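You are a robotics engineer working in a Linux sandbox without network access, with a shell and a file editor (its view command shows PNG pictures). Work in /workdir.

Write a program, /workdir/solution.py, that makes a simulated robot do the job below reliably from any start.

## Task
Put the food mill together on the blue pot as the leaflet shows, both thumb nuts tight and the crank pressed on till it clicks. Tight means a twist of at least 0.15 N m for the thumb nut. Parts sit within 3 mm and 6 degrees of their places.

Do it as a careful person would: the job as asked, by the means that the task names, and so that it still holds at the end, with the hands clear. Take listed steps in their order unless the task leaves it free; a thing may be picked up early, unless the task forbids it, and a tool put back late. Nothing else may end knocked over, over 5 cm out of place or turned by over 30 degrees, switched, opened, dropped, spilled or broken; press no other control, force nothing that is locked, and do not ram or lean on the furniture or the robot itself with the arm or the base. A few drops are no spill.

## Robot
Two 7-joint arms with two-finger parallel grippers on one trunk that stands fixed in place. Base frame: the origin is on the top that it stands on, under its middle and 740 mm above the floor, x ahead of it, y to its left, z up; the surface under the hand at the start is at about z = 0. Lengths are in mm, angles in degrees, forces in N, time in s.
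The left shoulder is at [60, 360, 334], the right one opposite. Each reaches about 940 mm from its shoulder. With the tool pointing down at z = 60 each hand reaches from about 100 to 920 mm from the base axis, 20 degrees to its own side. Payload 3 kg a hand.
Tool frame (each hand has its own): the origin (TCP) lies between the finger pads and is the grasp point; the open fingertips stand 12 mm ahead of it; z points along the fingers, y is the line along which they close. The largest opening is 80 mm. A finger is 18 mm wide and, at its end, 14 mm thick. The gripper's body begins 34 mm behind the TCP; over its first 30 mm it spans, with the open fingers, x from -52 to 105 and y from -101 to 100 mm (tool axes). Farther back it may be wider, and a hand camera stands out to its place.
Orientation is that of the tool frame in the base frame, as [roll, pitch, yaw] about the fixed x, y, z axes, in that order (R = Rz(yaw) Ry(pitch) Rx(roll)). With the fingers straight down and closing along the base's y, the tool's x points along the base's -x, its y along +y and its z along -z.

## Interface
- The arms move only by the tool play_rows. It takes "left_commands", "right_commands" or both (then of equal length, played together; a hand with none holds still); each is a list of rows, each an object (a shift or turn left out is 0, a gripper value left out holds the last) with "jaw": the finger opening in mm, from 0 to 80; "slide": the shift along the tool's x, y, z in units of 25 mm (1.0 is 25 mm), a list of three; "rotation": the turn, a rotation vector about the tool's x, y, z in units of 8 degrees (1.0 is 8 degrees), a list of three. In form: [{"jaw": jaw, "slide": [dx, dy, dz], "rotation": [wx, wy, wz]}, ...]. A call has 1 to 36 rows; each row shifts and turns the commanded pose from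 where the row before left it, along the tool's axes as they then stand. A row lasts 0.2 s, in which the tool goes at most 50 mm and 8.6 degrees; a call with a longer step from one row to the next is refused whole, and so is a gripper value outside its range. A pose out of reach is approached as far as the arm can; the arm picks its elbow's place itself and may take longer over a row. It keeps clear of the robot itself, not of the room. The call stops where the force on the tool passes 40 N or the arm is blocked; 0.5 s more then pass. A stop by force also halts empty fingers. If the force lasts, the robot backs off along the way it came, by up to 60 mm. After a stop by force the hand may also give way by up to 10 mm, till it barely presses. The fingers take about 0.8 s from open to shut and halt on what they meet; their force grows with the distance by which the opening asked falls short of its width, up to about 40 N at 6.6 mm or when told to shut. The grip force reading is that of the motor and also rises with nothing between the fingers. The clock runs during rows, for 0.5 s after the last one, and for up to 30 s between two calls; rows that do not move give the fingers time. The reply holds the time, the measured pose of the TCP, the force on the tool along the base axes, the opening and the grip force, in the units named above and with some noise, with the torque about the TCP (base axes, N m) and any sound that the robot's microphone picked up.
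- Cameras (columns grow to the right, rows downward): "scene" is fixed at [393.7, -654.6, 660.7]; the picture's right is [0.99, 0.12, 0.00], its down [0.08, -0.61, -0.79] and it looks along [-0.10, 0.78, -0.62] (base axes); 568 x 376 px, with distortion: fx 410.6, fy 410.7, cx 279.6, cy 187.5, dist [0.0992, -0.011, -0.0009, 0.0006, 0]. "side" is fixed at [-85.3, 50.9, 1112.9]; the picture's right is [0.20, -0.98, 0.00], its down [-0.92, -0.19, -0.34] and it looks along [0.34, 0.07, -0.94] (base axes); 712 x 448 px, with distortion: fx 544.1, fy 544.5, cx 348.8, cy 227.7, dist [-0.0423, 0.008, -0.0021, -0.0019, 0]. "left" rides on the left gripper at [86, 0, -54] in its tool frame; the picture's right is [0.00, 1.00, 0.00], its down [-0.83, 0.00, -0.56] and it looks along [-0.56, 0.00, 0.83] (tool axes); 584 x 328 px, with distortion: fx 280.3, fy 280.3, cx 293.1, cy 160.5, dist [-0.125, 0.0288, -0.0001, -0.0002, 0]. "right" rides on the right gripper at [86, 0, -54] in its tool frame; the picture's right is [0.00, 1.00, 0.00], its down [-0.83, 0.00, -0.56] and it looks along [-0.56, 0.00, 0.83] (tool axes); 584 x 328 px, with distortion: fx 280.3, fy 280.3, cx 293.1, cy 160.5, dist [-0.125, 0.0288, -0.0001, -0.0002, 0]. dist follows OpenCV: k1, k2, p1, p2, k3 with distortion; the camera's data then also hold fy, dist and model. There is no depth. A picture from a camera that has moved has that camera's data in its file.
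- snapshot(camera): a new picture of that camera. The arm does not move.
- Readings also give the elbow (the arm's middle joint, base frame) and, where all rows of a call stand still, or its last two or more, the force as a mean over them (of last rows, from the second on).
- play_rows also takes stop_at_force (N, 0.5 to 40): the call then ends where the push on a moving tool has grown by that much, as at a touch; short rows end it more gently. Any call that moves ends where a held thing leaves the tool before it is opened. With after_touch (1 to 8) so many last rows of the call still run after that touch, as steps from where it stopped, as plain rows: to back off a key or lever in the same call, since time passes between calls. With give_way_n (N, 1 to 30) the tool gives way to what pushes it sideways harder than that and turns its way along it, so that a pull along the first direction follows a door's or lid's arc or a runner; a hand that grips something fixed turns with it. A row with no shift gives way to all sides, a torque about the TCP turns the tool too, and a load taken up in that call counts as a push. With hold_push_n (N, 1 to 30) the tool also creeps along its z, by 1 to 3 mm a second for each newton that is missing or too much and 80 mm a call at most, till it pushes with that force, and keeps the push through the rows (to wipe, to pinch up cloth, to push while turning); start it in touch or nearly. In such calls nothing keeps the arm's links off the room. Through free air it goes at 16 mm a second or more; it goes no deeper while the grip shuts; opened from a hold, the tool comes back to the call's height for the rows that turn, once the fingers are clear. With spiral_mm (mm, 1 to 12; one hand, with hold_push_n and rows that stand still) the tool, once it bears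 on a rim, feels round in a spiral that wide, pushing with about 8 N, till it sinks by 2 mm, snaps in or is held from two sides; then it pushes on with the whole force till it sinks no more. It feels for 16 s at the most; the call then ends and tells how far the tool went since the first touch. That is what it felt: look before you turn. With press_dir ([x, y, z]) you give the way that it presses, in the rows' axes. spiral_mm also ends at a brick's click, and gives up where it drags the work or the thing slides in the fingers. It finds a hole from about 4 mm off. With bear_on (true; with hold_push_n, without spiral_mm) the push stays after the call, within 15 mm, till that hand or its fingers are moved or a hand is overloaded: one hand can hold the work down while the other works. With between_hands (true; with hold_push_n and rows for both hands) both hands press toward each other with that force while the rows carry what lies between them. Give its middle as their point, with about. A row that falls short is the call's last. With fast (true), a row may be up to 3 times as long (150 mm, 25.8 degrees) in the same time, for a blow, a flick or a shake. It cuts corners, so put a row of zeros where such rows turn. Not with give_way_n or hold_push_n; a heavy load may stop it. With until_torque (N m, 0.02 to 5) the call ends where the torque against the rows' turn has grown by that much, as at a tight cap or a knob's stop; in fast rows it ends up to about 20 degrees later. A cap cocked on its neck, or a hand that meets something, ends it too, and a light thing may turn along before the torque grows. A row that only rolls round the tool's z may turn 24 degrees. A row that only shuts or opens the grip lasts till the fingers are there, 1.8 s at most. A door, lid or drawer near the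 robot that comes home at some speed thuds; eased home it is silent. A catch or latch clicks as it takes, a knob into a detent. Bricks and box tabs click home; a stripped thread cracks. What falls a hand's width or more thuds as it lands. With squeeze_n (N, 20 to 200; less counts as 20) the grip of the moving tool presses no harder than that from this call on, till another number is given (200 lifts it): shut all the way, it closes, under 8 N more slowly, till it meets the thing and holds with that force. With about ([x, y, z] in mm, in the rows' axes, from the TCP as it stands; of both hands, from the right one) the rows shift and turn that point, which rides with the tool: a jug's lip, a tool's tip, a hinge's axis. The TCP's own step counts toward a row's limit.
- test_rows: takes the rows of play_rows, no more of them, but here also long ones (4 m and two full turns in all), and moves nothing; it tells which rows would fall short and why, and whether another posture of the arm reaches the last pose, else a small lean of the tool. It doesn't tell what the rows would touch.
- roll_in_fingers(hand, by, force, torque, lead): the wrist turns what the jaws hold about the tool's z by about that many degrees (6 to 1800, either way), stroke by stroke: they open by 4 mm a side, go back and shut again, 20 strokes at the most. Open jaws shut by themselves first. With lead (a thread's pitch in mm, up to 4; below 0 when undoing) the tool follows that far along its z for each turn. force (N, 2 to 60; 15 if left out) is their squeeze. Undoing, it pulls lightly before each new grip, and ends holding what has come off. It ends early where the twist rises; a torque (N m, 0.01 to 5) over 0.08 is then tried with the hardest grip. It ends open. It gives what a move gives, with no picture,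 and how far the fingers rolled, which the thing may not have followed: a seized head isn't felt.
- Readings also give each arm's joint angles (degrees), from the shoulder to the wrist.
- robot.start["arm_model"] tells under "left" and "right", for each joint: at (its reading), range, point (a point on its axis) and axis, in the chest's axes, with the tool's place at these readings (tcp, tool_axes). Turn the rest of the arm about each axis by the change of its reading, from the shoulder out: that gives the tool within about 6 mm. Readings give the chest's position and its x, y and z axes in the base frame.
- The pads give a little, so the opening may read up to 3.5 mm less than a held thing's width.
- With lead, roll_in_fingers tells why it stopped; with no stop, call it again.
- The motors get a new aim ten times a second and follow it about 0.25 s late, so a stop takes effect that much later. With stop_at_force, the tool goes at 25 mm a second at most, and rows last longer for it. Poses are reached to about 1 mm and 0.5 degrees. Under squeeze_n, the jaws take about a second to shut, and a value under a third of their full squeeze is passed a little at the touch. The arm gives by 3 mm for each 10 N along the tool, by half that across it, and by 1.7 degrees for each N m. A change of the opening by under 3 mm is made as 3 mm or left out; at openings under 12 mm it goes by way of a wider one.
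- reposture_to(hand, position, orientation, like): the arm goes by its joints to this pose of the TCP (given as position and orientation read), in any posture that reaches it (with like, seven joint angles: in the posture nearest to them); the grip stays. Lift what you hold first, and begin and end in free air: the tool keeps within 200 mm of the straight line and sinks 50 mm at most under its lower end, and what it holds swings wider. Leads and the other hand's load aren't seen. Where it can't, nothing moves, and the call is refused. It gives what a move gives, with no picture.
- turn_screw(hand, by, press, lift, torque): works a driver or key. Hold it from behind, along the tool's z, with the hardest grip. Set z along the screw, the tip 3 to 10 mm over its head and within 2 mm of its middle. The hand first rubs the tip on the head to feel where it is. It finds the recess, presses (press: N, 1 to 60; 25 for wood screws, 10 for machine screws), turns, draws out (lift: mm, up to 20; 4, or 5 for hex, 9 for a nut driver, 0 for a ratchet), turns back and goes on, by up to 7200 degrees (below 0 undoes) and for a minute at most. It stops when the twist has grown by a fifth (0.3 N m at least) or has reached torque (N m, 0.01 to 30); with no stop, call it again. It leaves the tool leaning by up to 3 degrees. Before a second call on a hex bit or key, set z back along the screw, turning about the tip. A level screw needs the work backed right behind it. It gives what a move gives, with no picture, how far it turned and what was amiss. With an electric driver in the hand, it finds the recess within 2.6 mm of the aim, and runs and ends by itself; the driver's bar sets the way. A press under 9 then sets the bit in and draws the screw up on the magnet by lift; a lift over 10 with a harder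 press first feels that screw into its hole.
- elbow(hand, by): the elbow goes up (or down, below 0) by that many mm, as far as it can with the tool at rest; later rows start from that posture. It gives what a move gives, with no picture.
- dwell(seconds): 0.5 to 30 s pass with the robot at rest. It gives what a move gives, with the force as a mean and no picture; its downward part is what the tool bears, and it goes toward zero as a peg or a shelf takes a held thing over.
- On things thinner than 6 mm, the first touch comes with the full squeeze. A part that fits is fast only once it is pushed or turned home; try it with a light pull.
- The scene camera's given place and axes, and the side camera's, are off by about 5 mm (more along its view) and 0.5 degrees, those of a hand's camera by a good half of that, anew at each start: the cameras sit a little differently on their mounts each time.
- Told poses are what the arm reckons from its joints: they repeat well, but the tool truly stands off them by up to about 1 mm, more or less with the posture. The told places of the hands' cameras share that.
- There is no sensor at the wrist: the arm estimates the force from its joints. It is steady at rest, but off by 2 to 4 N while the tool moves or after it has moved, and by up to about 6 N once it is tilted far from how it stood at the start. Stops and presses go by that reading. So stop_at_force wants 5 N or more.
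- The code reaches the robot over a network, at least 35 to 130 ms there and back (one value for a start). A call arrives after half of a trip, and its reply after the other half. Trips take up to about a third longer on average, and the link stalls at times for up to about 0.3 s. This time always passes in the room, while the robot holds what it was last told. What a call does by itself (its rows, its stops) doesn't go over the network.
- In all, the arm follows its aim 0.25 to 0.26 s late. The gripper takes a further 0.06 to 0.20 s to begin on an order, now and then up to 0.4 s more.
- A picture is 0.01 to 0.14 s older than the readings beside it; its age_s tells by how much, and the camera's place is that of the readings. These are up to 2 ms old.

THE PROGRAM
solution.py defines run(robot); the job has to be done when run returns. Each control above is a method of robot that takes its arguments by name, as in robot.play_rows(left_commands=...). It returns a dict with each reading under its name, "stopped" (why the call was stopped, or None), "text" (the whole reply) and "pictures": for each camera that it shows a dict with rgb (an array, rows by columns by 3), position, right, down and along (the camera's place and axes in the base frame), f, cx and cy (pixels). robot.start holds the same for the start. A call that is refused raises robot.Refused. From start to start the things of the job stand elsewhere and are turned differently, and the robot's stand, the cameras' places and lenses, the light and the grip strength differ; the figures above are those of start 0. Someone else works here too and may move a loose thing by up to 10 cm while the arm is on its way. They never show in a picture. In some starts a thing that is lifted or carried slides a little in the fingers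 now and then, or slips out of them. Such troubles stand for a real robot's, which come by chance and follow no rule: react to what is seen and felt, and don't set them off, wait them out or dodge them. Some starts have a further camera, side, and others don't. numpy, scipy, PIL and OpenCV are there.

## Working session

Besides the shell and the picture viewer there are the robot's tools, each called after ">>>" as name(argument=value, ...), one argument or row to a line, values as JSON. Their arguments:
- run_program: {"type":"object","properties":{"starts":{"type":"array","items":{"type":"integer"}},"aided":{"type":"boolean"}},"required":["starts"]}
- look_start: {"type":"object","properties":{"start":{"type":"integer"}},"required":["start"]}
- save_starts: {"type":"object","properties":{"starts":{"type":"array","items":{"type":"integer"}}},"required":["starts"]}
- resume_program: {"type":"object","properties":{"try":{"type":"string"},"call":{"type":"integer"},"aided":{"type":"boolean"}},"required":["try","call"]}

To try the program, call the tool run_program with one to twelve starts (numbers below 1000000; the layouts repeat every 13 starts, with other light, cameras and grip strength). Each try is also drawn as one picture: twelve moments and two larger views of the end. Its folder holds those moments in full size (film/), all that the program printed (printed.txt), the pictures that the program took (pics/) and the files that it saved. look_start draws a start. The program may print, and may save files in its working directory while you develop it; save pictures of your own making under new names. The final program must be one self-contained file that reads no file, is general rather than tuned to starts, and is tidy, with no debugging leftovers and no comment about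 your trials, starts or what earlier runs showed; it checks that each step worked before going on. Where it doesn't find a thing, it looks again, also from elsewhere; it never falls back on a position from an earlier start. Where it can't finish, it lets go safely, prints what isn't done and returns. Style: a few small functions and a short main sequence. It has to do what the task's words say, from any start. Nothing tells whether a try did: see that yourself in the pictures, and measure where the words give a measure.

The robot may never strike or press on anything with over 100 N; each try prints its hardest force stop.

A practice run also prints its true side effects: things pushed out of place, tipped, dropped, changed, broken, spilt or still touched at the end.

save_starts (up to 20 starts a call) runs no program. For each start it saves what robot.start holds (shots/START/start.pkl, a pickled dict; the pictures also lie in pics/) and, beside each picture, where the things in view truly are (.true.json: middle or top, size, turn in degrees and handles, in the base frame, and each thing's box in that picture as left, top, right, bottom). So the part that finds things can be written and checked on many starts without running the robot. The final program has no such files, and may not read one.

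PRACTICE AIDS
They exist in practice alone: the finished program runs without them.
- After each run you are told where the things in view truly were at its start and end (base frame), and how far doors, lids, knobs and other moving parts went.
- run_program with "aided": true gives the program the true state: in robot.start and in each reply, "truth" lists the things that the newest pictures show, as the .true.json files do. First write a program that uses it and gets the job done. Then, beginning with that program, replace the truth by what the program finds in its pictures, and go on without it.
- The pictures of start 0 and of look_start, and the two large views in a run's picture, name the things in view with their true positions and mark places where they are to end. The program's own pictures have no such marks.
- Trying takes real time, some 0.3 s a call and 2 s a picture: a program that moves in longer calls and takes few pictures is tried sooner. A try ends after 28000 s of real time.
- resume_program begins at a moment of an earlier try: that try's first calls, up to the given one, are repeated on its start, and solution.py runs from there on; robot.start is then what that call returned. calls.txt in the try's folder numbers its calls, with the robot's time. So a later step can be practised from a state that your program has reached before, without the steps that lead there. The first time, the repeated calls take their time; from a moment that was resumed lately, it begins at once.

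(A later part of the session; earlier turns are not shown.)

```bash
cd /workdir && cat src/d_search.py src/e_arm.py; cat dev/z_debug.py dev/x5.py
```

```text
# ---------------------------------------------------------------- searching the table

CELL, LEVEL, CORNER, CELLS = 4.0, 8.0, np.array([-200.0, -1000.0]), (340, 500)


def colours(view):
    """How far each pixel has a colour, judged against the wooden top; "any" is all but wood."""
    tones = np.log(view.rgb.clip(0) + 8)
    wooden = (-np.diff(tones) > (0.08, 0.15)).all(-1) & (view.valid > 0)
    tones -= np.median(tones[wooden], 0) if wooden.mean() > 0.03 else np.log([180, 143, 96])
    light, cold, red = tones.mean(-1), tones[..., 2] - tones[..., 0], tones[..., 0] - tones[..., 1]
    pale, blue, dark = ramp(cold, 0.2, 0.45), ramp(cold, 0.85, 1.2), ramp(-light, 0.3, 0.7)
    return {"any": np.max([pale, ramp(-light, 0.55, 1.0), ramp(abs(red), 0.25, 0.45)], 0),
            "blue": blue, "red": ramp(red, 0.4, 0.7), "dark": dark * pale,
            "grey": pale * (1 - blue) * (1 - dark)}


def uncovered(view, bodies):
    """The pixels that none of the bodies cover."""
    mask = view.valid.copy()
    for shape, pose in [*bodies, *view.in_front]:
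        faces = apply(pose, shape.faces)
        ahead = (apply(inverse(view.pose), faces)[..., 2] > 20).all(1)
        for face in view.project(faces[ahead]).round().astype(np.int32):
            cv2.fillConvexPoly(mask, face, 0)
    return cv2.erode(mask, np.ones((7, 7), np.uint8))


def cells_to_pixels(view, height):
    plane = [[0, CELL, CORNER[0]], [CELL, 0, CORNER[1]], [0, 0, height], [0, 0, 1]]
    return LENS @ inverse(view.pose)[:3] @ plane


def evidence(views, colour, bodies, table, top):
    """For each cell over the table: how much it shows as not wood, and in the colour."""
    sums = np.zeros((int(top / LEVEL + 1.5), *CELLS, 3), np.float32)
    for view in views:
        cues = colours(view)
        backed = cv2.warpPerspective(table.astype(np.uint8), cells_to_pixels(view, 0), CANVAS)
        image = np.dstack([cues["any"], cues[colour], backed]).astype(np.float32)
        image *= (backed * uncovered(view, bodies))[..., None]
        for level, layer in enumerate(sums):
            layer += cv2.warpPerspective(image, cells_to_pixels(view, level * LEVEL), CELLS[::-1],
                                         flags=cv2.INTER_LINEAR | cv2.WARP_INVERSE_MAP)
    return (sums[..., :2] + (0.1, 0)) / (sums[..., 2:] + 0.3)


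def table_top(views):
    """The cells of the wooden top."""
    wood = (evidence(views, "any", [], np.ones(CELLS), 0)[0, ..., 0] < 0.2).astype(np.uint8)
    patches = ndimage.label(cv2.morphologyEx(wood, cv2.MORPH_OPEN, np.ones((7, 7))))[0]
    largest = np.bincount(patches[patches > 0], minlength=2).argmax()
    hull = cv2.convexHull(np.argwhere(patches.T == largest).astype(np.int32))
    return cv2.fillConvexPoly(np.zeros(CELLS, np.uint8), hull, 1) > 0


def probes(shape, rest):
    """Points of a resting shape, points of its colour, and points of bare table round it."""
    ground = np.mgrid[-240:240:4, -240:240:4, 0:1].reshape(3, -1).T
    shadow = cKDTree(apply(rest, shape.points) * (1, 1, 0))
    bare = sample([ground[abs(shadow.query(ground, distance_upper_bound=20)[0] - 12) < 4]])
    groups = apply(rest, shape.samples), apply(rest, shape.painted), bare
    return [group[group[:, 2] < 140] for group in groups]


def cells_of(points):
    cells = ((points[..., :2] - CORNER) / CELL).round().astype(int)
    return tuple(np.moveaxis(np.clip(cells, 0, np.subtract(CELLS, 1)), -1, 0))


def guesses(shape, views, bodies, table):
    """Places of a shape on the table with their ratings by colour, the likeliest first."""
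    groups = [probes(shape, rest) for rest in shape.rests]
    cubes = evidence(views, shape.colour, bodies, table, np.vstack(sum(groups, []))[:, 2].max())
    free = table & (ndimage.maximum_filter(cubes[..., 0].max(0), 7) > 0.4)
    for other, pose in bodies:
        points = apply(pose, other.points)
        free[cells_of(points[points[:, 2] < 30])] = False
    cells, strides = np.argwhere(free), np.array([CELLS[1], 1, np.prod(CELLS)])
    origins, solid, coloured = cells @ strides[:2], cubes[..., 0] ** 2, cubes[..., 1].copy()
    ratings, poses = [], []
    for rest, group in zip(shape.rests, groups):
        span = 360 // shape.symmetry if abs(rest[2, 2]) > 0.999 else 360
        for turn in frame(yaw=np.arange(0, span, 6)):
            steps = [(apply(turn, g) / (CELL, CELL, LEVEL)).round() @ strides for g in group]
            body, painted, bare = (
                cube.take(origins + step.astype(int)[:, None], mode="clip").mean(0)
                for cube, step in zip((solid, coloured, solid), steps))
            best = np.argsort(bare - body - painted / 2)[:200]
            ratings.append((body + painted / 2 - bare)[best] - 0.1 * (tilt(rest) > 1))
            poses.append(frame(*(CORNER + CELL * cells[best]).T) @ turn @ rest)
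    ratings, poses = np.concatenate(ratings), np.concatenate(poses)
    while len(ratings):
        best = poses[ratings.argmax()]
        yield ratings.max(), best
        distances, angles = gap(best, poses)
        near = (distances < 20) & (np.linalg.norm((poses - best)[:, 2, :3], axis=1) < 0.1)
        other = ~near | (angles > 20)
        ratings, poses = (ratings - 0.08 * near)[other], poses[other]


def best_views(shape, pose, views, bodies):
    """The nearest views that show the middle of a shape."""
    middle = apply(pose, shape.points).mean(0, keepdims=True)
    clear = [v for v in views if v.shows(middle) & ~v.hidden(middle, bodies + v.in_front)]
    return sorted(clear, key=lambda view: np.linalg.norm(view.pose[:3, 3] - middle))[:4]


def search(shape, views, bodies, table, last):
    """Where a shape lies, on the table or propped on a known body; None if it isn't seen."""
    found, hints = [], [] if last is None else [(0.7, levelled(last, shape.rests))]
    for rating, pose in [*hints, *itertools.islice(guesses(shape, views, bodies, table), 12)]:
        pose, score = fit(shape, pose, best_views(shape, pose, views, bodies), bodies, ON_TABLE)
        found.append((rating, score, levelled(pose, shape.rests)))
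        if len(found) >= 4 and max(item[1] for item in found) > 0.7:
            break
    if not found:
        return None
    rating, score, pose = max(found, key=lambda item: item[0] / 2 + item[1])
    free, views = pose, best_views(shape, pose, views, bodies)
    for _ in range(3 * (score < 0.62)):
        middle = frame(*apply(free, shape.points).mean(0))
        free, free_score = fit(shape, free, views, bodies, (4, 4, 4, 15, 15, 8), middle)
        if free_score > score + 0.07:
            pose, score = free, free_score - 0.07
    if rating / 2 + score < 0.75 or score < 0.45:
        return None
    alike = pose @ frame(yaw=np.arange(0, 360, 360 / shape.symmetry))
    return alike[0 if last is None else gap(alike, last)[1].argmin()]


# ---------------------------------------------------------------- arms

def balls(x0, x1, y0, y1, z0, z1, radius):
    """Balls (x, y, z, radius) that fill a box, with dents of under 2 mm between them."""
    spans = np.array([(x0, x1), (y0, y1), (z0, z1)]) + (radius, -radius)
    counts = np.ceil(np.diff(spans)[:, 0] / np.sqrt(15 * radius)).astype(int) + 1
    axes = [np.linspace(*span, count) for span, count in zip(spans, counts)]
    return np.stack(np.meshgrid(*axes, radius), -1).reshape(-1, 4)


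FINGER_BALLS = np.vstack([balls(-9, 9, 0, 15, -6, 12, 5), balls(-10, 10, 8, 28, -34, -6, 8)])
HAND_BALLS = np.vstack([
    balls(-20, 20, -103, 103, -48, -34, 7), balls(-22, 22, -104, 104, -98, -38, 22),
    balls(-28, 28, -103, 103, -120, -64, 28), balls(-53, -25, -17, 17, -82, -44, 10),
    balls(76, 110, -14, 14, -82, -48, 10), balls(20, 84, -10, 10, -96, -68, 10),
    balls(-20, 20, -94, 94, -152, -112, 20), balls(-50, 50, -50, 50, -133, -101, 16),
    balls(-52, 52, -52, 52, -260, -100, 52)])


def keep_out(side):
    """Points round an arm's foot and round the other, stowed arm, which it isn't let near."""
    foot = lathe((0, 0), (100, 0), (100, 110), (72, 150), (72, 400), (0, 400))
    bulge = lathe((0, -152), (50, -132), (72, -80), (72, 80), (50, 132), (0, 152))
    other = foot, apply(frame(z=334, yaw=-26 * side, pitch=90), bulge), rod(72, 400, 720)
    solids = [foot + (60, 360 * side, 0), *(solid + (60, -360 * side, 0) for solid in other)]
    return cKDTree(np.vstack([scatter(solid, 10) for solid in solids]))


class Arm:
    """One arm: its readings, its kinematics and its camera."""

    def __init__(self, robot, name):
        self.robot, self.name, self.side = robot, name, 1 if name == "left" else -1
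        self.load, self.held, self.clicked, self.tried = None, None, False, []
        self.read(robot.start)
        model, chest = robot.start["arm_model"][name], robot.start["chest position"]
        self.zero, self.limits = np.array(model["at"]), np.array(model["range"])
        self.pivots, self.axes = np.add(model["point"], chest), unit(np.array(model["axis"]))
        self.tool = frame(*np.add(model["tcp"], chest))
        self.tool[:3, :3] = np.transpose(model["tool_axes"])
        self.foot = self.pivots[0] * (1, 1, 0)
        self.home, self.keep_out = self.station(60, 560, 0), keep_out(self.side)
        self.mount = frame(86, 0, -54, pitch=-34.2) @ frame(yaw=90)

    def read(self, reply):
        roll, pitch, yaw = reply[self.name + "_orientation"]
        self.pose = frame(*reply[self.name + "_position"], yaw, pitch, roll)
        self.joints = np.array(reply[self.name + "_joint angles"])
        self.opening = reply[self.name + "_opening"]
        self.torque = reply[self.name + "_ft_torque"][2]
        self.clicked |= "snap" in str(reply.get("heard"))
        if self.load and (self.opening < 0.8 or "left the tool" in str(reply["stopped"])):
            dropped, self.load = self.load, None
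            dropped.put(None)
            raise Setback(f"the {dropped.name} slipped out of the fingers")

    # -- moving

    def rows(self, poses):
        steps = untwist(inverse(np.array([self.pose, *poses[:-1]])) @ poses)
        return [{"slide": (s[:3] / 25).tolist(), "rotation": (s[3:] / 8).tolist()} for s in steps]

    def play(self, rows, **options):
        """Play the rows; returns why they were stopped, if they were."""
        reply = self.robot.play_rows(**{self.name + "_commands": rows}, **options)
        self.read(reply)
        return reply["stopped"]

    def follow(self, poses, exactly=True):
        for first in range(0, len(poses), 24):
            lead = line(self.pose, poses[first], 45, 8.5)
            stopped = self.play(self.rows([*lead, *poses[first + 1:first + 24]]))
            if stopped:
                raise Setback(f"the {self.name} arm was stopped: {stopped}")
        if exactly:
            self.confirm(poses[-1])

    def confirm(self, goal, allowed=7):
        if np.greater(gap(self.pose, goal), (allowed, 3)).any():
            raise Setback(f"the {self.name} arm fell short")

    def move(self, goal, step=20):
        self.follow(line(self.pose, goal, step))

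    def settle(self, goal):
        """Move, then take out what friction leaves of the error."""
        for _ in range(3):
            self.move(goal, 10)
            if np.hypot(*(goal - self.pose)[:2, 3]) < 0.3:
                break

    def feel(self, goal, step=2, force=6):
        """Move slowly toward the goal; returns whether a touch ended the move."""
        poses = line(self.pose, goal, step)
        for first in range(0, len(poses), 36):
            if self.play(self.rows(poses[first:first + 36]), stop_at_force=force):
                return True
        self.confirm(goal, 3.5)
        return False

    def jaws(self, opening):
        if opening > 0:
            self.load = None
        self.play([{"jaw": min(opening, 80)}] * 2)

    def reposture(self, goal, joints):
        angles = Rotation.from_matrix(goal[:3, :3]).as_euler("xyz", True)
        self.read(self.robot.reposture_to(hand=self.name, position=goal[:3, 3].tolist(),
                                          orientation=angles.tolist(), like=joints.tolist()))
        self.confirm(goal)

    def swing(self, goal):
        """Go by the joints from one overhead pose to that near the goal, with the elbow up."""
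        count = int(abs(self.polar(goal) - self.polar(self.pose))[0] / 70) + 1
        for tool, joints in zip(*self.overhead(self.sweep(self.pose, goal, count))):
            self.reposture(tool, joints)

    def stow(self):
        """Go from overhead to the side, with the shoulder's bulge turned from the work."""
        self.swing(self.home)
        self.reposture(self.home, np.array([-130, 0, 70, 110, 0, 70, 0]))

    @property
    def stowed(self):
        return gap(self.pose, self.home)[0] < 10

    # -- seeing

    def snap(self):
        return self.robot.snapshot(camera=self.name)["pictures"][self.name]

    def look(self):
        fingers = self.pose @ frame(yaw=[0, 180]) @ frame(y=self.opening / 2)
        return View(self.snap(), self.pose @ self.mount, [(FINGER, pose) for pose in fingers])

    def calibrate(self, pictures):
        """Find the camera's true mount from the open fingers, which stay put in its pictures."""
        blend = dict(pictures[0], rgb=np.mean([picture["rgb"] for picture in pictures], 0))
        seen, score = fit(OPEN_JAWS, np.eye(4), [View(blend, self.mount)], [],
                          (2, 2, 3.5, 0.2, 0.2, 0.2), self.mount)
        if score > 0.45:
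            self.mount = inverse(seen) @ self.mount

    # -- kinematics

    def station(self, outward, distance, lean, spin=0):
        """A tool pose high over the table, at a bearing to the arm's own side."""
        values = np.broadcast_arrays(outward * self.side, distance, 380, spin * self.side, lean, 0)
        return self.unpolar(np.stack(values, -1))

    def polar(self, tool):
        """Bearing, distance and height from the arm's foot; the tool's spin, lean and roll."""
        offset = tool[..., :3, 3] - self.foot
        angles = Rotation.from_matrix((tool @ DOWN)[..., :3, :3]).as_euler("ZYX", True)
        spin = wrap(angles[..., 0] - bearing(offset) + 45 * self.side) - 45 * self.side
        return np.stack([bearing(offset), np.hypot(*offset.T[:2]), offset[..., 2], spin,
                         *angles.T[1:]], -1)

    def unpolar(self, values):
        toward, distance, height, spin, lean, roll = np.moveaxis(values, -1, 0)
        return (frame(*self.foot, toward) @ frame(distance, 0, height, spin, lean, roll)) @ DOWN

    def sweep(self, start, end, count=None):
        """Poses that swing round the arm's foot from start (left out) to end."""
        a, b = self.polar(start), self.polar(end)
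        if count is None:
            span = abs(b - a)
            way = np.linalg.norm([np.radians(span[0]) * max(a[1], b[1]), *span[1:3]])
            count = int(max(way / 35, np.linalg.norm([span[0] + span[3], *span[4:]]) / 7)) + 1
        return self.unpolar(np.linspace(a, b, count + 1)[1:])

    def overhead(self, tools):
        """Poses above everything on the table, near the tool poses, and their joint angles."""
        outward, spin = (self.polar(tools) * self.side).T[[0, 3]]
        outward, spin = np.clip(outward, -65, 70), np.clip(spin, -195, 105)
        joints = np.stack(np.broadcast_arrays(-outward, -19, 0, 132, 0, 67, spin), -1)
        return self.station(outward, 450, 0, spin), joints

    def climb(self):
        """Legs that lead overhead when nothing is known about the way."""
        back = raised(self.pose, 40) if self.load else backed(self.pose, 40)
        high = raised(back, np.clip(380 - back[2, 3], 0, 200))
        above = self.overhead(high)[0]
        return line(self.pose, back, 10), line(back, high, 30), self.sweep(high, above)

    def chain(self, joints):
        """The tool's pose, and the joints' points and axes, for rows of joint angles."""
        link, pivots, axes = np.eye(4), [], []
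        for pivot, axis, angle in zip(self.pivots, self.axes, (joints - self.zero).T):
            turn = twist(angle[:, None] * np.r_[0, 0, 0, axis])
            turn[:, :3, 3] = pivot - turn[:, :3, :3] @ pivot
            link = link @ turn
            pivots.append(link[:, :3] @ np.r_[pivot, 1])
            axes.append(link[:, :3, :3] @ axis)
        return link @ self.tool, np.stack(pivots, 1), np.stack(axes, 1)

    def solve(self, joints, goals):
        """The joint angles that the arm comes to on small steps to the goals, one for each row."""
        for _ in range(2):
            tools, pivots, axes = self.chain(joints)
            error = np.c_[(goals - tools)[:, :3, 3] / 300,
                          np.radians(untwist(goals @ inverse(tools))[:, 3:])]
            effect = np.dstack([np.cross(axes, tools[:, None, :3, 3] - pivots) / 300, axes])
            damped = effect.swapaxes(1, 2) @ effect + 1e-3 * np.eye(6)
            step = (effect @ np.linalg.solve(damped, error[..., None]))[..., 0]
            joints = joints + np.degrees(step).clip(-25, 25)
        return joints

    def hand_balls(self, opening):
        finger = FINGER_BALLS + (0, opening / 2, 0, 0)
        return np.vstack([HAND_BALLS, finger, finger * (1, -1, 1, 1)])

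    def posture(self, joints, goals, margin=1):
        """For each row of joint angles: its strain (infinite if the goal is missed), and
        the centres of balls that stand for the forearm and wrist."""
        tools, pivots, axes = self.chain(joints)
        spare = np.minimum(joints - self.limits[:, 0], self.limits[:, 1] - joints)
        spare[:, 3] = np.minimum(spare[:, 3], joints[:, 3] - 35)
        good = (gap(tools, goals)[0] < 3) & (spare.min(1) > 3 * margin - 1)
        forearm = np.linspace(pivots[:, 3], pivots[:, 4], 6, axis=1)
        post, other = (np.linalg.norm(forearm[..., :2] - upright, axis=2).min(1)
                       for upright in ((0, 0), self.foot[:2] * (1, -1)))
        wrist = pivots[:, 4:5] + axes[:, 5:6] * np.array([[-75], [75]])
        outward = unit((pivots[:, 4] - self.foot) * (1, 1, 0))
        splay = np.cross(outward, pivots[:, 3] - self.foot)[:, 2]
        strain = ((ramp(spare, 30, 0) ** 2).sum(1) + ramp(abs(splay), 120, 220) ** 2
                  + (ramp(post, 190, 110) + ramp(other, 280, 200)) / 2
                  + ramp(abs(joints[:, 4]), 50, 100) * ramp(joints[:, 5], 30, 10))
        return np.where(good, strain, np.inf), np.hstack([forearm, wrist])
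# ---- development only
import pickle, time
LOG=[]; TRUTH={}
np.set_printoptions(precision=1,suppress=True,linewidth=200)
SHAPES={id(v):k for k,v in list(globals().items()) if isinstance(v,Shape)}
class Spy:
    def __init__(s,robot): s.r=robot; s.start=robot.start; s.Refused=robot.Refused; s.n=0; s.t=0; s.truth=[]; s.last=robot.start
    def __getattr__(s,k):
        def call(**a):
            s.n+=1; r=getattr(s.r,k)(**a); s.t=r.get('t',s.t)
            if 'left_position' in r: s.last=r
            if r.get('truth'): s.truth=r['truth']
            if r.get('stopped') and 'until_torque' not in a: say('  stop:',k,str(r['stopped'])[:90])
            if r.get('heard'): say('  heard',r['heard'])
            return r
        return call
LOGF=open('log.txt','w'); _print=print
def say(*a): _print(f'[{SPY.n} {SPY.t:.0f}s]',*a,file=LOGF,flush=True)
def print(*a): say(*a); _print(SPY.n,*[str(x)[:110] for x in a])
def desc(arm,T): p=arm.polar(T); return f'(r{p[1]:.0f} z{p[2]:.0f} s{p[3]:.0f} l{p[4]:.0f})'
_View=View
class View(_View):
    def __init__(s,picture,pose,in_front=()):
        _View.__init__(s,picture,pose,in_front); s.k=len(PICS)
        PICS.append(dict(pic={k:(cv2.imencode('.png',v)[1] if k=='rgb' and v.dtype==np.uint8 else v) for k,v in picture.items()},pose=pose,front=[(SHAPES.get(id(a),"FULL"),b) for a,b in in_front],call=SPY.n,truth=SPY.truth))
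PICS=[]
_fit=fit; QUIET=[0]
def fit(shape,pose,views,others,spread,pivot=None):
    p,sc=_fit(shape,pose,views,others,spread,pivot)
    if not QUIET[0]:
        LOG.append(dict(shape=SHAPES.get(id(shape),"FULL"),prior=pose,pose=p,score=sc,views=[v.k for v in views],others=[(SHAPES.get(id(a),"FULL"),b) for a,b in others],spread=spread,pivot=pivot,call=SPY.n))
        d=untwist(p@inverse(pose))[3:]
        say(f'    fit#{len(LOG)-1} {SHAPES.get(id(shape),"FULL")}{"*" if pivot is not None else ""} {sc:.2f} d',(p-pose)[:3,3],d,'at',p[:3,3],f'tilt {tilt(p):.1f}')
    return p,sc
_search=search
def search(shape,*a):
    QUIET[0]=1; p=_search(shape,*a); QUIET[0]=0
    say('  search',SHAPES.get(id(shape),"FULL"),None if p is None else f'{p[:3,3]} yaw {bearing(p[:3,0]):.0f} tilt {tilt(p):.0f}'); return p
_plan=plan
def plan(scene,part,goals,*a):
    p=_plan(scene,part,goals,*a)
    say('plan',part.name,'seat' if len(goals)<20 else 'shift',None if p.arm is None else f'{p.cost:.1f} {p.arm.name} {desc(p.arm,part.pose@p.grip)} -> {desc(p.arm,goals[p.goal]@p.grip)} +{p.lift:.1f}'); return p
_feel=Arm.feel
def feel(s,goal,step=2,force=6):
    r=_feel(s,goal,step,force); say('  feel',r,'left',(goal-s.pose)[:3,3],'F',SPY.last[s.name+'_contact_force']); return r
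Arm.feel=feel
_jaws=Arm.jaws
def jaws(s,o):
    _jaws(s,o)
    if o==0 and STEP[0]!='tighten': say('  shut',s.opening)
Arm.jaws=jaws
_turn_nut=turn_nut
def turn_nut(arm,nut,deg):
    n=SPY.n; s=arm.polar(arm.pose)[3]; r=_turn_nut(arm,nut,deg)
    if SPY.n-n>3 or abs(r)>0.06: say(f'  turn {s-arm.polar(arm.pose)[3]:.0f}/{deg:.0f} twist {r:.2f} rest {arm.torque}',SPY.n-n,truth_of('thumb nut','mill bowl','enamel pot'))
    return r
def truth_of(*names): return [(x['name'][-4:],*x['centre'],x.get('yaw')) for n in names for x in SPY.truth if x['name']==n and (x['centre'][2]>30)]
_attempt=attempt
def attempt(scene,step,*a):
    STEP[0]=step.__name__; STEP[1]+=1
    if RESUME and STEP[1]<RESUME['step']: return True
    if RESUME and STEP[1]==RESUME['step']: load_scene(scene,RESUME)
    say('STEP',STEP[1],step.__name__,*[getattr(x,'name',x) for x in a],truth_of('mill bowl','enamel pot'))
    pickle.dump(save_scene(scene),open(f'scene_{SPY.n}.pkl','wb'))
    return _attempt(scene,step,*a)
STEP=['',0]; RESUME=None
def save_scene(sc):
    ts=[*sc.things,sc.bar_rest]
    return dict(step=STEP[1],call=SPY.n,things=[(t.local,None if t.carrier is None else ts.index(t.carrier)) for t in ts],table=sc.table,surveys=sc.surveys,mounts=[a.mount for a in sc.arms],start={k:v for k,v in SPY.start.items() if k in('arm_model','chest position')})
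def load_scene(sc,d):
    ts=[*sc.things,sc.bar_rest]
    for t,(l,c) in zip(ts,d['things']): t.local,t.carrier=l,None if c is None else ts[c]
    sc.table,sc.surveys=d['table'],d['surveys']
    for a,m in zip(sc.arms,d['mounts']): a.mount=m
_run=run
def run(robot):
    global SPY
    SPY=Spy(robot); t0=time.time()
    if RESUME: SPY.start={**RESUME['start'],**robot.start}
    try: _run(SPY)
    finally:
        print('END real',round(time.time()-t0),'cpu',round(time.process_time()))
        pickle.dump(dict(fits=LOG,pics=PICS),open('log.pkl','wb'))
_follow=Arm.follow
def follow(s,poses,**k):
    j0=s.joints; p0=s.pose
    try: _follow(s,poses,**k)
    except Setback as e:
        if 'fell short' in str(e):
            say('  SHORT from',p0[:3,3],j0,'to',poses[-1][:3,3],'n',len(poses),'at',s.pose[:3,3],s.joints,gap(s.pose,poses[-1]))
            print(SPY.last['text'][-400:]); print(SPY.test_rows(**{s.name+'_commands':s.rows(line(s.pose,poses[-1],20)[:36])})['text'])
        raise
Arm.follow=follow
_survey=Scene.survey; RECOVERS=[0]; MAXREC=10
class Quit(Exception): pass
def survey(scene):
    RECOVERS[0]+=1
    if RECOVERS[0]>MAXREC: raise Quit()
    _survey(scene)
Scene.survey=survey
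_run2=run
def run(robot):
    try: _run2(robot)
    except Quit: print('QUIT (debug limit)')
MAXREC=40; ORDER=[None]; _plan_shift=plan_shift
def plan_shift(scene, part):
    if ORDER[0] is None: return _plan_shift(scene,part)
    spots, spot_costs = free_spots(scene, part); turns = frame(yaw=np.arange(0, 360, 45))
    for rest in ORDER[0]:
        goals = (spots[:, None] @ turns @ rest).reshape(-1, 4, 4)
        found = plan(scene, part, goals, np.repeat(spot_costs, len(turns)), (50, 0), STEEPEST)
        if found.arm: return found, goals[found.goal]
    raise Setback('no forced plan')
def true_of(part):
    name={'thumb nut':'thumb nut','spacer':'spacer sleeve'}[part.name]
    c=[x for x in SEEN if x['name']==name]
    return min(c,key=lambda x:np.hypot(*(x['centre'][:2]-part.pose[:2,3]))) if part.pose is not None else dict(tilt=-1,centre=None)
SEEN=[]; _snap=Arm.snap
def snap(s):
    p=_snap(s)
    for x in SPY.truth:
        SEEN[:]=[y for y in SEEN if not(y['name']==x['name'] and (x['name']!='thumb nut' or np.hypot(*np.subtract(y['centre'],x['centre'])[:2])<30))]+[x]
    return p
Arm.snap=snap
def resurvey(scene,part):
    clear_hands(scene); SEEN.clear(); scene.survey(); t=true_of(part)
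    print('  believed',None if part.pose is None else round(tilt(part.pose)),'true',t['tilt'],t['centre']); return t['tilt']
def guarded(scene,f,*a):
    for _ in range(3):
        try: clear_hands(scene); return f(scene,*a)
        except Rethink as e: print('Rethink',e)
        except Setback as e: print('Setback',e); return
def turn_over(scene,part,flip):
    for _ in range(5):
        ORDER[0]=[flip,part.shape.rests[1]]; [a.tried.clear() for a in scene.arms]
        guarded(scene,shift,part); ORDER[0]=None
        if resurvey(scene,part)>170: return True
def looks(scene,part):
    for lean in (0,35,-20):
        best=None
        for arm in scene.arms:
            g,c=grips_for(scene,arm,part); c=c+abs(arm.polar(part.pose@g)[:,4]-lean)
            if best is None or c.min()<best[0]: best=c.min(),arm,g[c.argmin()]
        guarded(scene,approach,best[1],part,best[2])
def _run(robot):
    scene=Scene(robot); clear_hands(scene); scene.survey()
    nut=min(scene.nuts,key=lambda n:abs(n.pose[0,3]-450)+abs(n.pose[1,3])/2)
    print('FLIP NUT')
    if turn_over(scene,nut,NUT.rests[-1]):
        nut.put(frame(*nut.pose[:2,3])); looks(scene,nut)
    print('RIGHT NUT')
    for _ in range(6):
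        [a.tried.clear() for a in scene.arms]; guarded(scene,shift,nut)
        if 0<=resurvey(scene,nut)<5: break
    print('FLIP SPACER')
    if int(round(scene.pot.pose[0,3]))%2 and turn_over(scene,scene.spacer,frame(z=16.5,pitch=180)): looks(scene,scene.spacer)
```

```bash
cd /workdir && ls runs | tail -8; grep -nE "search NUT|believed|plan thumb|Setback|Rethink|FLIP|RIGHT" runs/047_start5/log.txt | cut -c1-170 | head -50; echo; grep -nE "search NUT|believed|plan thumb|Setback|Rethink|FLIP|RIGHT" runs/047_start16/log.txt | cut -c1-170 | head -60
```

```text
046_start74
046_start75
047_start1
047_start16
047_start23
047_start34
047_start5
047_start9
10:[55 82s]   search NUT [543.2 222.8   0. ] yaw 0 tilt 0
11:[55 82s]   search NUT [608.8 113.4   0. ] yaw 0 tilt 0
13:[55 82s] FLIP NUT
14:[55 82s] plan thumb nut shift None
15:[55 82s] plan thumb nut shift 22.0 right (r756 z17 s109 l52) -> (r680 z16 s74 l-35) +12.0
34:[117 214s]   search NUT [609.4 113.6   0. ] yaw -45 tilt 0
35:[117 214s]   search NUT [608.8 113.9   0. ] yaw 0 tilt 0
37:[117 214s]   believed 0 true 0 [610.0, 115.0, 8.0]
38:[117 214s] plan thumb nut shift None
39:[117 214s] plan thumb nut shift 22.2 right (r724 z17 s114 l53) -> (r690 z16 s148 l-35) +12.0
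54:[135 278s] Setback the thumb nut met something over the table
55:[135 278s] plan thumb nut shift 10.2 right (r690 z48 s149 l-35) -> (r638 z17 s67 l53) +0.0

10:[55 86s]   search NUT [347.4 123.2   0. ] yaw 0 tilt 0
11:[55 86s]   search NUT [223.9 242.7   0. ] yaw -0 tilt 0
13:[55 86s] FLIP NUT
14:[55 86s] plan thumb nut shift None
15:[55 86s] plan thumb nut shift 31.2 right (r562 z17 s100 l53) -> (r583 z16 s106 l-35) +12.0
34:[118 220s]   search NUT [224.6 243.3   0. ] yaw 0 tilt 0
35:[118 220s]   search NUT [224.6 243.3   0. ] yaw -0 tilt 0
37:[118 220s]   believed 0 true 0 [224.0, 243.0, 8.0]
38:[118 220s] plan thumb nut shift None
39:[118 220s] plan thumb nut shift None
40:[118 220s] Setback no forced plan
48:[160 307s]   search NUT [223.5 243.2   0. ] yaw -0 tilt 0
49:[160 307s]   search NUT [224. 243.   0.] yaw -0 tilt 0
51:[160 307s]   believed 0 true 0 [224.0, 243.0, 8.0]
52:[160 307s] plan thumb nut shift None
53:[160 307s] plan thumb nut shift None
54:[160 307s] Setback no forced plan
62:[202 392s]   search NUT [224.1 242.9   0. ] yaw 0 tilt 0
63:[202 392s]   search NUT [224.5 243.    0. ] yaw -0 tilt 0
65:[202 392s]   believed 0 true 0 [224.0, 243.0, 8.0]
66:[202 392s] plan thumb nut shift None
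67:[202 392s] plan thumb nut shift None
68:[202 392s] Setback no forced plan
76:[244 482s]   search NUT [223.5 242.9   0. ] yaw 0 tilt 0
77:[244 482s]   search NUT [224.  243.1   0. ] yaw 0 tilt 0
79:[244 482s]   believed 0 true 0 [224.0, 243.0, 8.0]
80:[244 482s] plan thumb nut shift None
81:[244 482s] plan thumb nut shift None
82:[244 482s] Setback no forced plan
90:[286 566s]   search NUT [223.9 243.1   0. ] yaw -0 tilt 0
91:[286 566s]   search NUT [224.3 243.1   0. ] yaw 0 tilt 0
93:[286 566s]   believed 0 true 0 [224.0, 243.0, 8.0]
94:[286 566s] RIGHT NUT
95:[286 566s] plan thumb nut shift 8.6 right (r625 z16 s-75 l8) -> (r640 z16 s-96 l8) +0.0
114:[349 697s]   search NUT [460.6 139.3   0. ] yaw -45 tilt 0
115:[349 697s]   search NUT [352.5 130.2   0. ] yaw -0 tilt 0
117:[349 697s]   believed 0 true 0 [461.0, 140.0, 8.0]
118:[349 697s] FLIP SPACER
```

```bash
cd /workdir && ls dev; cat dev/showfit.py dev/t53.py
```

```text
base.py
build.py
bundle.py
ctx.sh
dump.py
e1.py
e10.py
e11.py
e12.py
e2.py
e3.py
e4.py
e5.py
e6.py
e7.py
e8.py
e9.py
ed.py
fake.py
h.py
handview.py
lib.py
meas.py
mont.py
mos.py
p40.py
rand.py
s1.py
show2.py
showfit.py
sol_debug_042.py
sol_debug_046.py
t1.py
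t10.py
t11.py
t12.py
t13.py
t14.py
t15.py
t16.py
t17.py
t18.py
t19.py
t2.py
t20.py
t20b.py
t21.py
t22.py
t23.py
t24.py
t25.py
t26.py
t27.py
t28.py
t29.py
t3.py
t30.py
t31.py
t32.py
t33.py
t34.py
t35.py
t4.py
t40.py
t41.py
t42.py
t43.py
t44.py
t45.py
t46.py
t47.py
t48.py
t49.py
t5.py
t50.py
t51.py
t52.py
t53.py
t54.py
t55.py
t5b.py
t6.py
t7.py
t8.py
t9.py
x.py
x1.py
x2.py
x3.py
x4.py
x5.py
z_debug.py
exec(open('/workdir/dev/lib.py').read())
def load(run):
    L=pickle.load(open(glob.glob(f'/workdir/runs/{run}/log.pkl')[0],'rb')); return L
def view_of(L,k):
    e=L['pics'][k]; pic=dict(e['pic'])
    if pic['rgb'].ndim<3: pic['rgb']=cv2.imdecode(pic['rgb'],1)
    return View(pic,e['pose'],[(globals()[a],b) for a,b in e['front']])
def bodies_of(f): return [(globals()[a],b) for a,b in f["others"] if a!="FULL"]
if __name__=='__main__':
    L=load(sys.argv[1]); ims=[]; ns=list(map(int,sys.argv[2:])); cols=1 if len(ns)==1 else 2 if len(ns)<5 else 3
    for n in ns:
        f=L['fits'][n]; v=view_of(L,f['views'][-1])
        im=draw(v,[(globals()[f['shape']],f['pose'])],bodies_of(f),size=(1400//cols,900//cols),pad=40); cv2.putText(im,f"{n} {f['shape']} {f['score']:.2f}",(5,18),0,.6,(0,255,255),2); ims.append(im)
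    sheet(ims,cols)
exec(open('/workdir/dev/showfit.py').read().split("if __name__")[0])
FLIP=frame(z=16,pitch=180)
for run in sorted(glob.glob('/workdir/runs/'+sys.argv[1])):
    run=run.split('/')[-1]; L=load(run)
    for n,f in enumerate(L['fits']):
        if f['shape']=='NUT' and f['pivot'] is None and len(f['views'])==2 and f['pose'][2,3]<30:
            vs=[view_of(L,k) for k in f['views']]; P=levelled(f['pose'],NUT.rests)
            tr=min((x for x in L['pics'][f['views'][-1]]['truth'] if x['name']=='thumb nut'),key=lambda x:np.hypot(*(x['centre'][:2]-P[:2,3])))
            out=[]
            for sp in (ON_TABLE,(3,3,0.5,.5,.5,3)):
                r=[fit(NUT,Q,vs,bodies_of(f),sp) for Q in (P,P@FLIP)]
                out.append(f'{r[0][1]:.2f} {r[1][1]:.2f} diff {r[1][1]-r[0][1]:+.2f} z {r[0][0][2,3]:+.1f} {r[1][0][2,3]-16:+.1f}')
            print(run,n,'true tilt',tr['tilt'],'lean',round(tilt(vs[0].pose@DOWN)),*out,sep=' | ')
```

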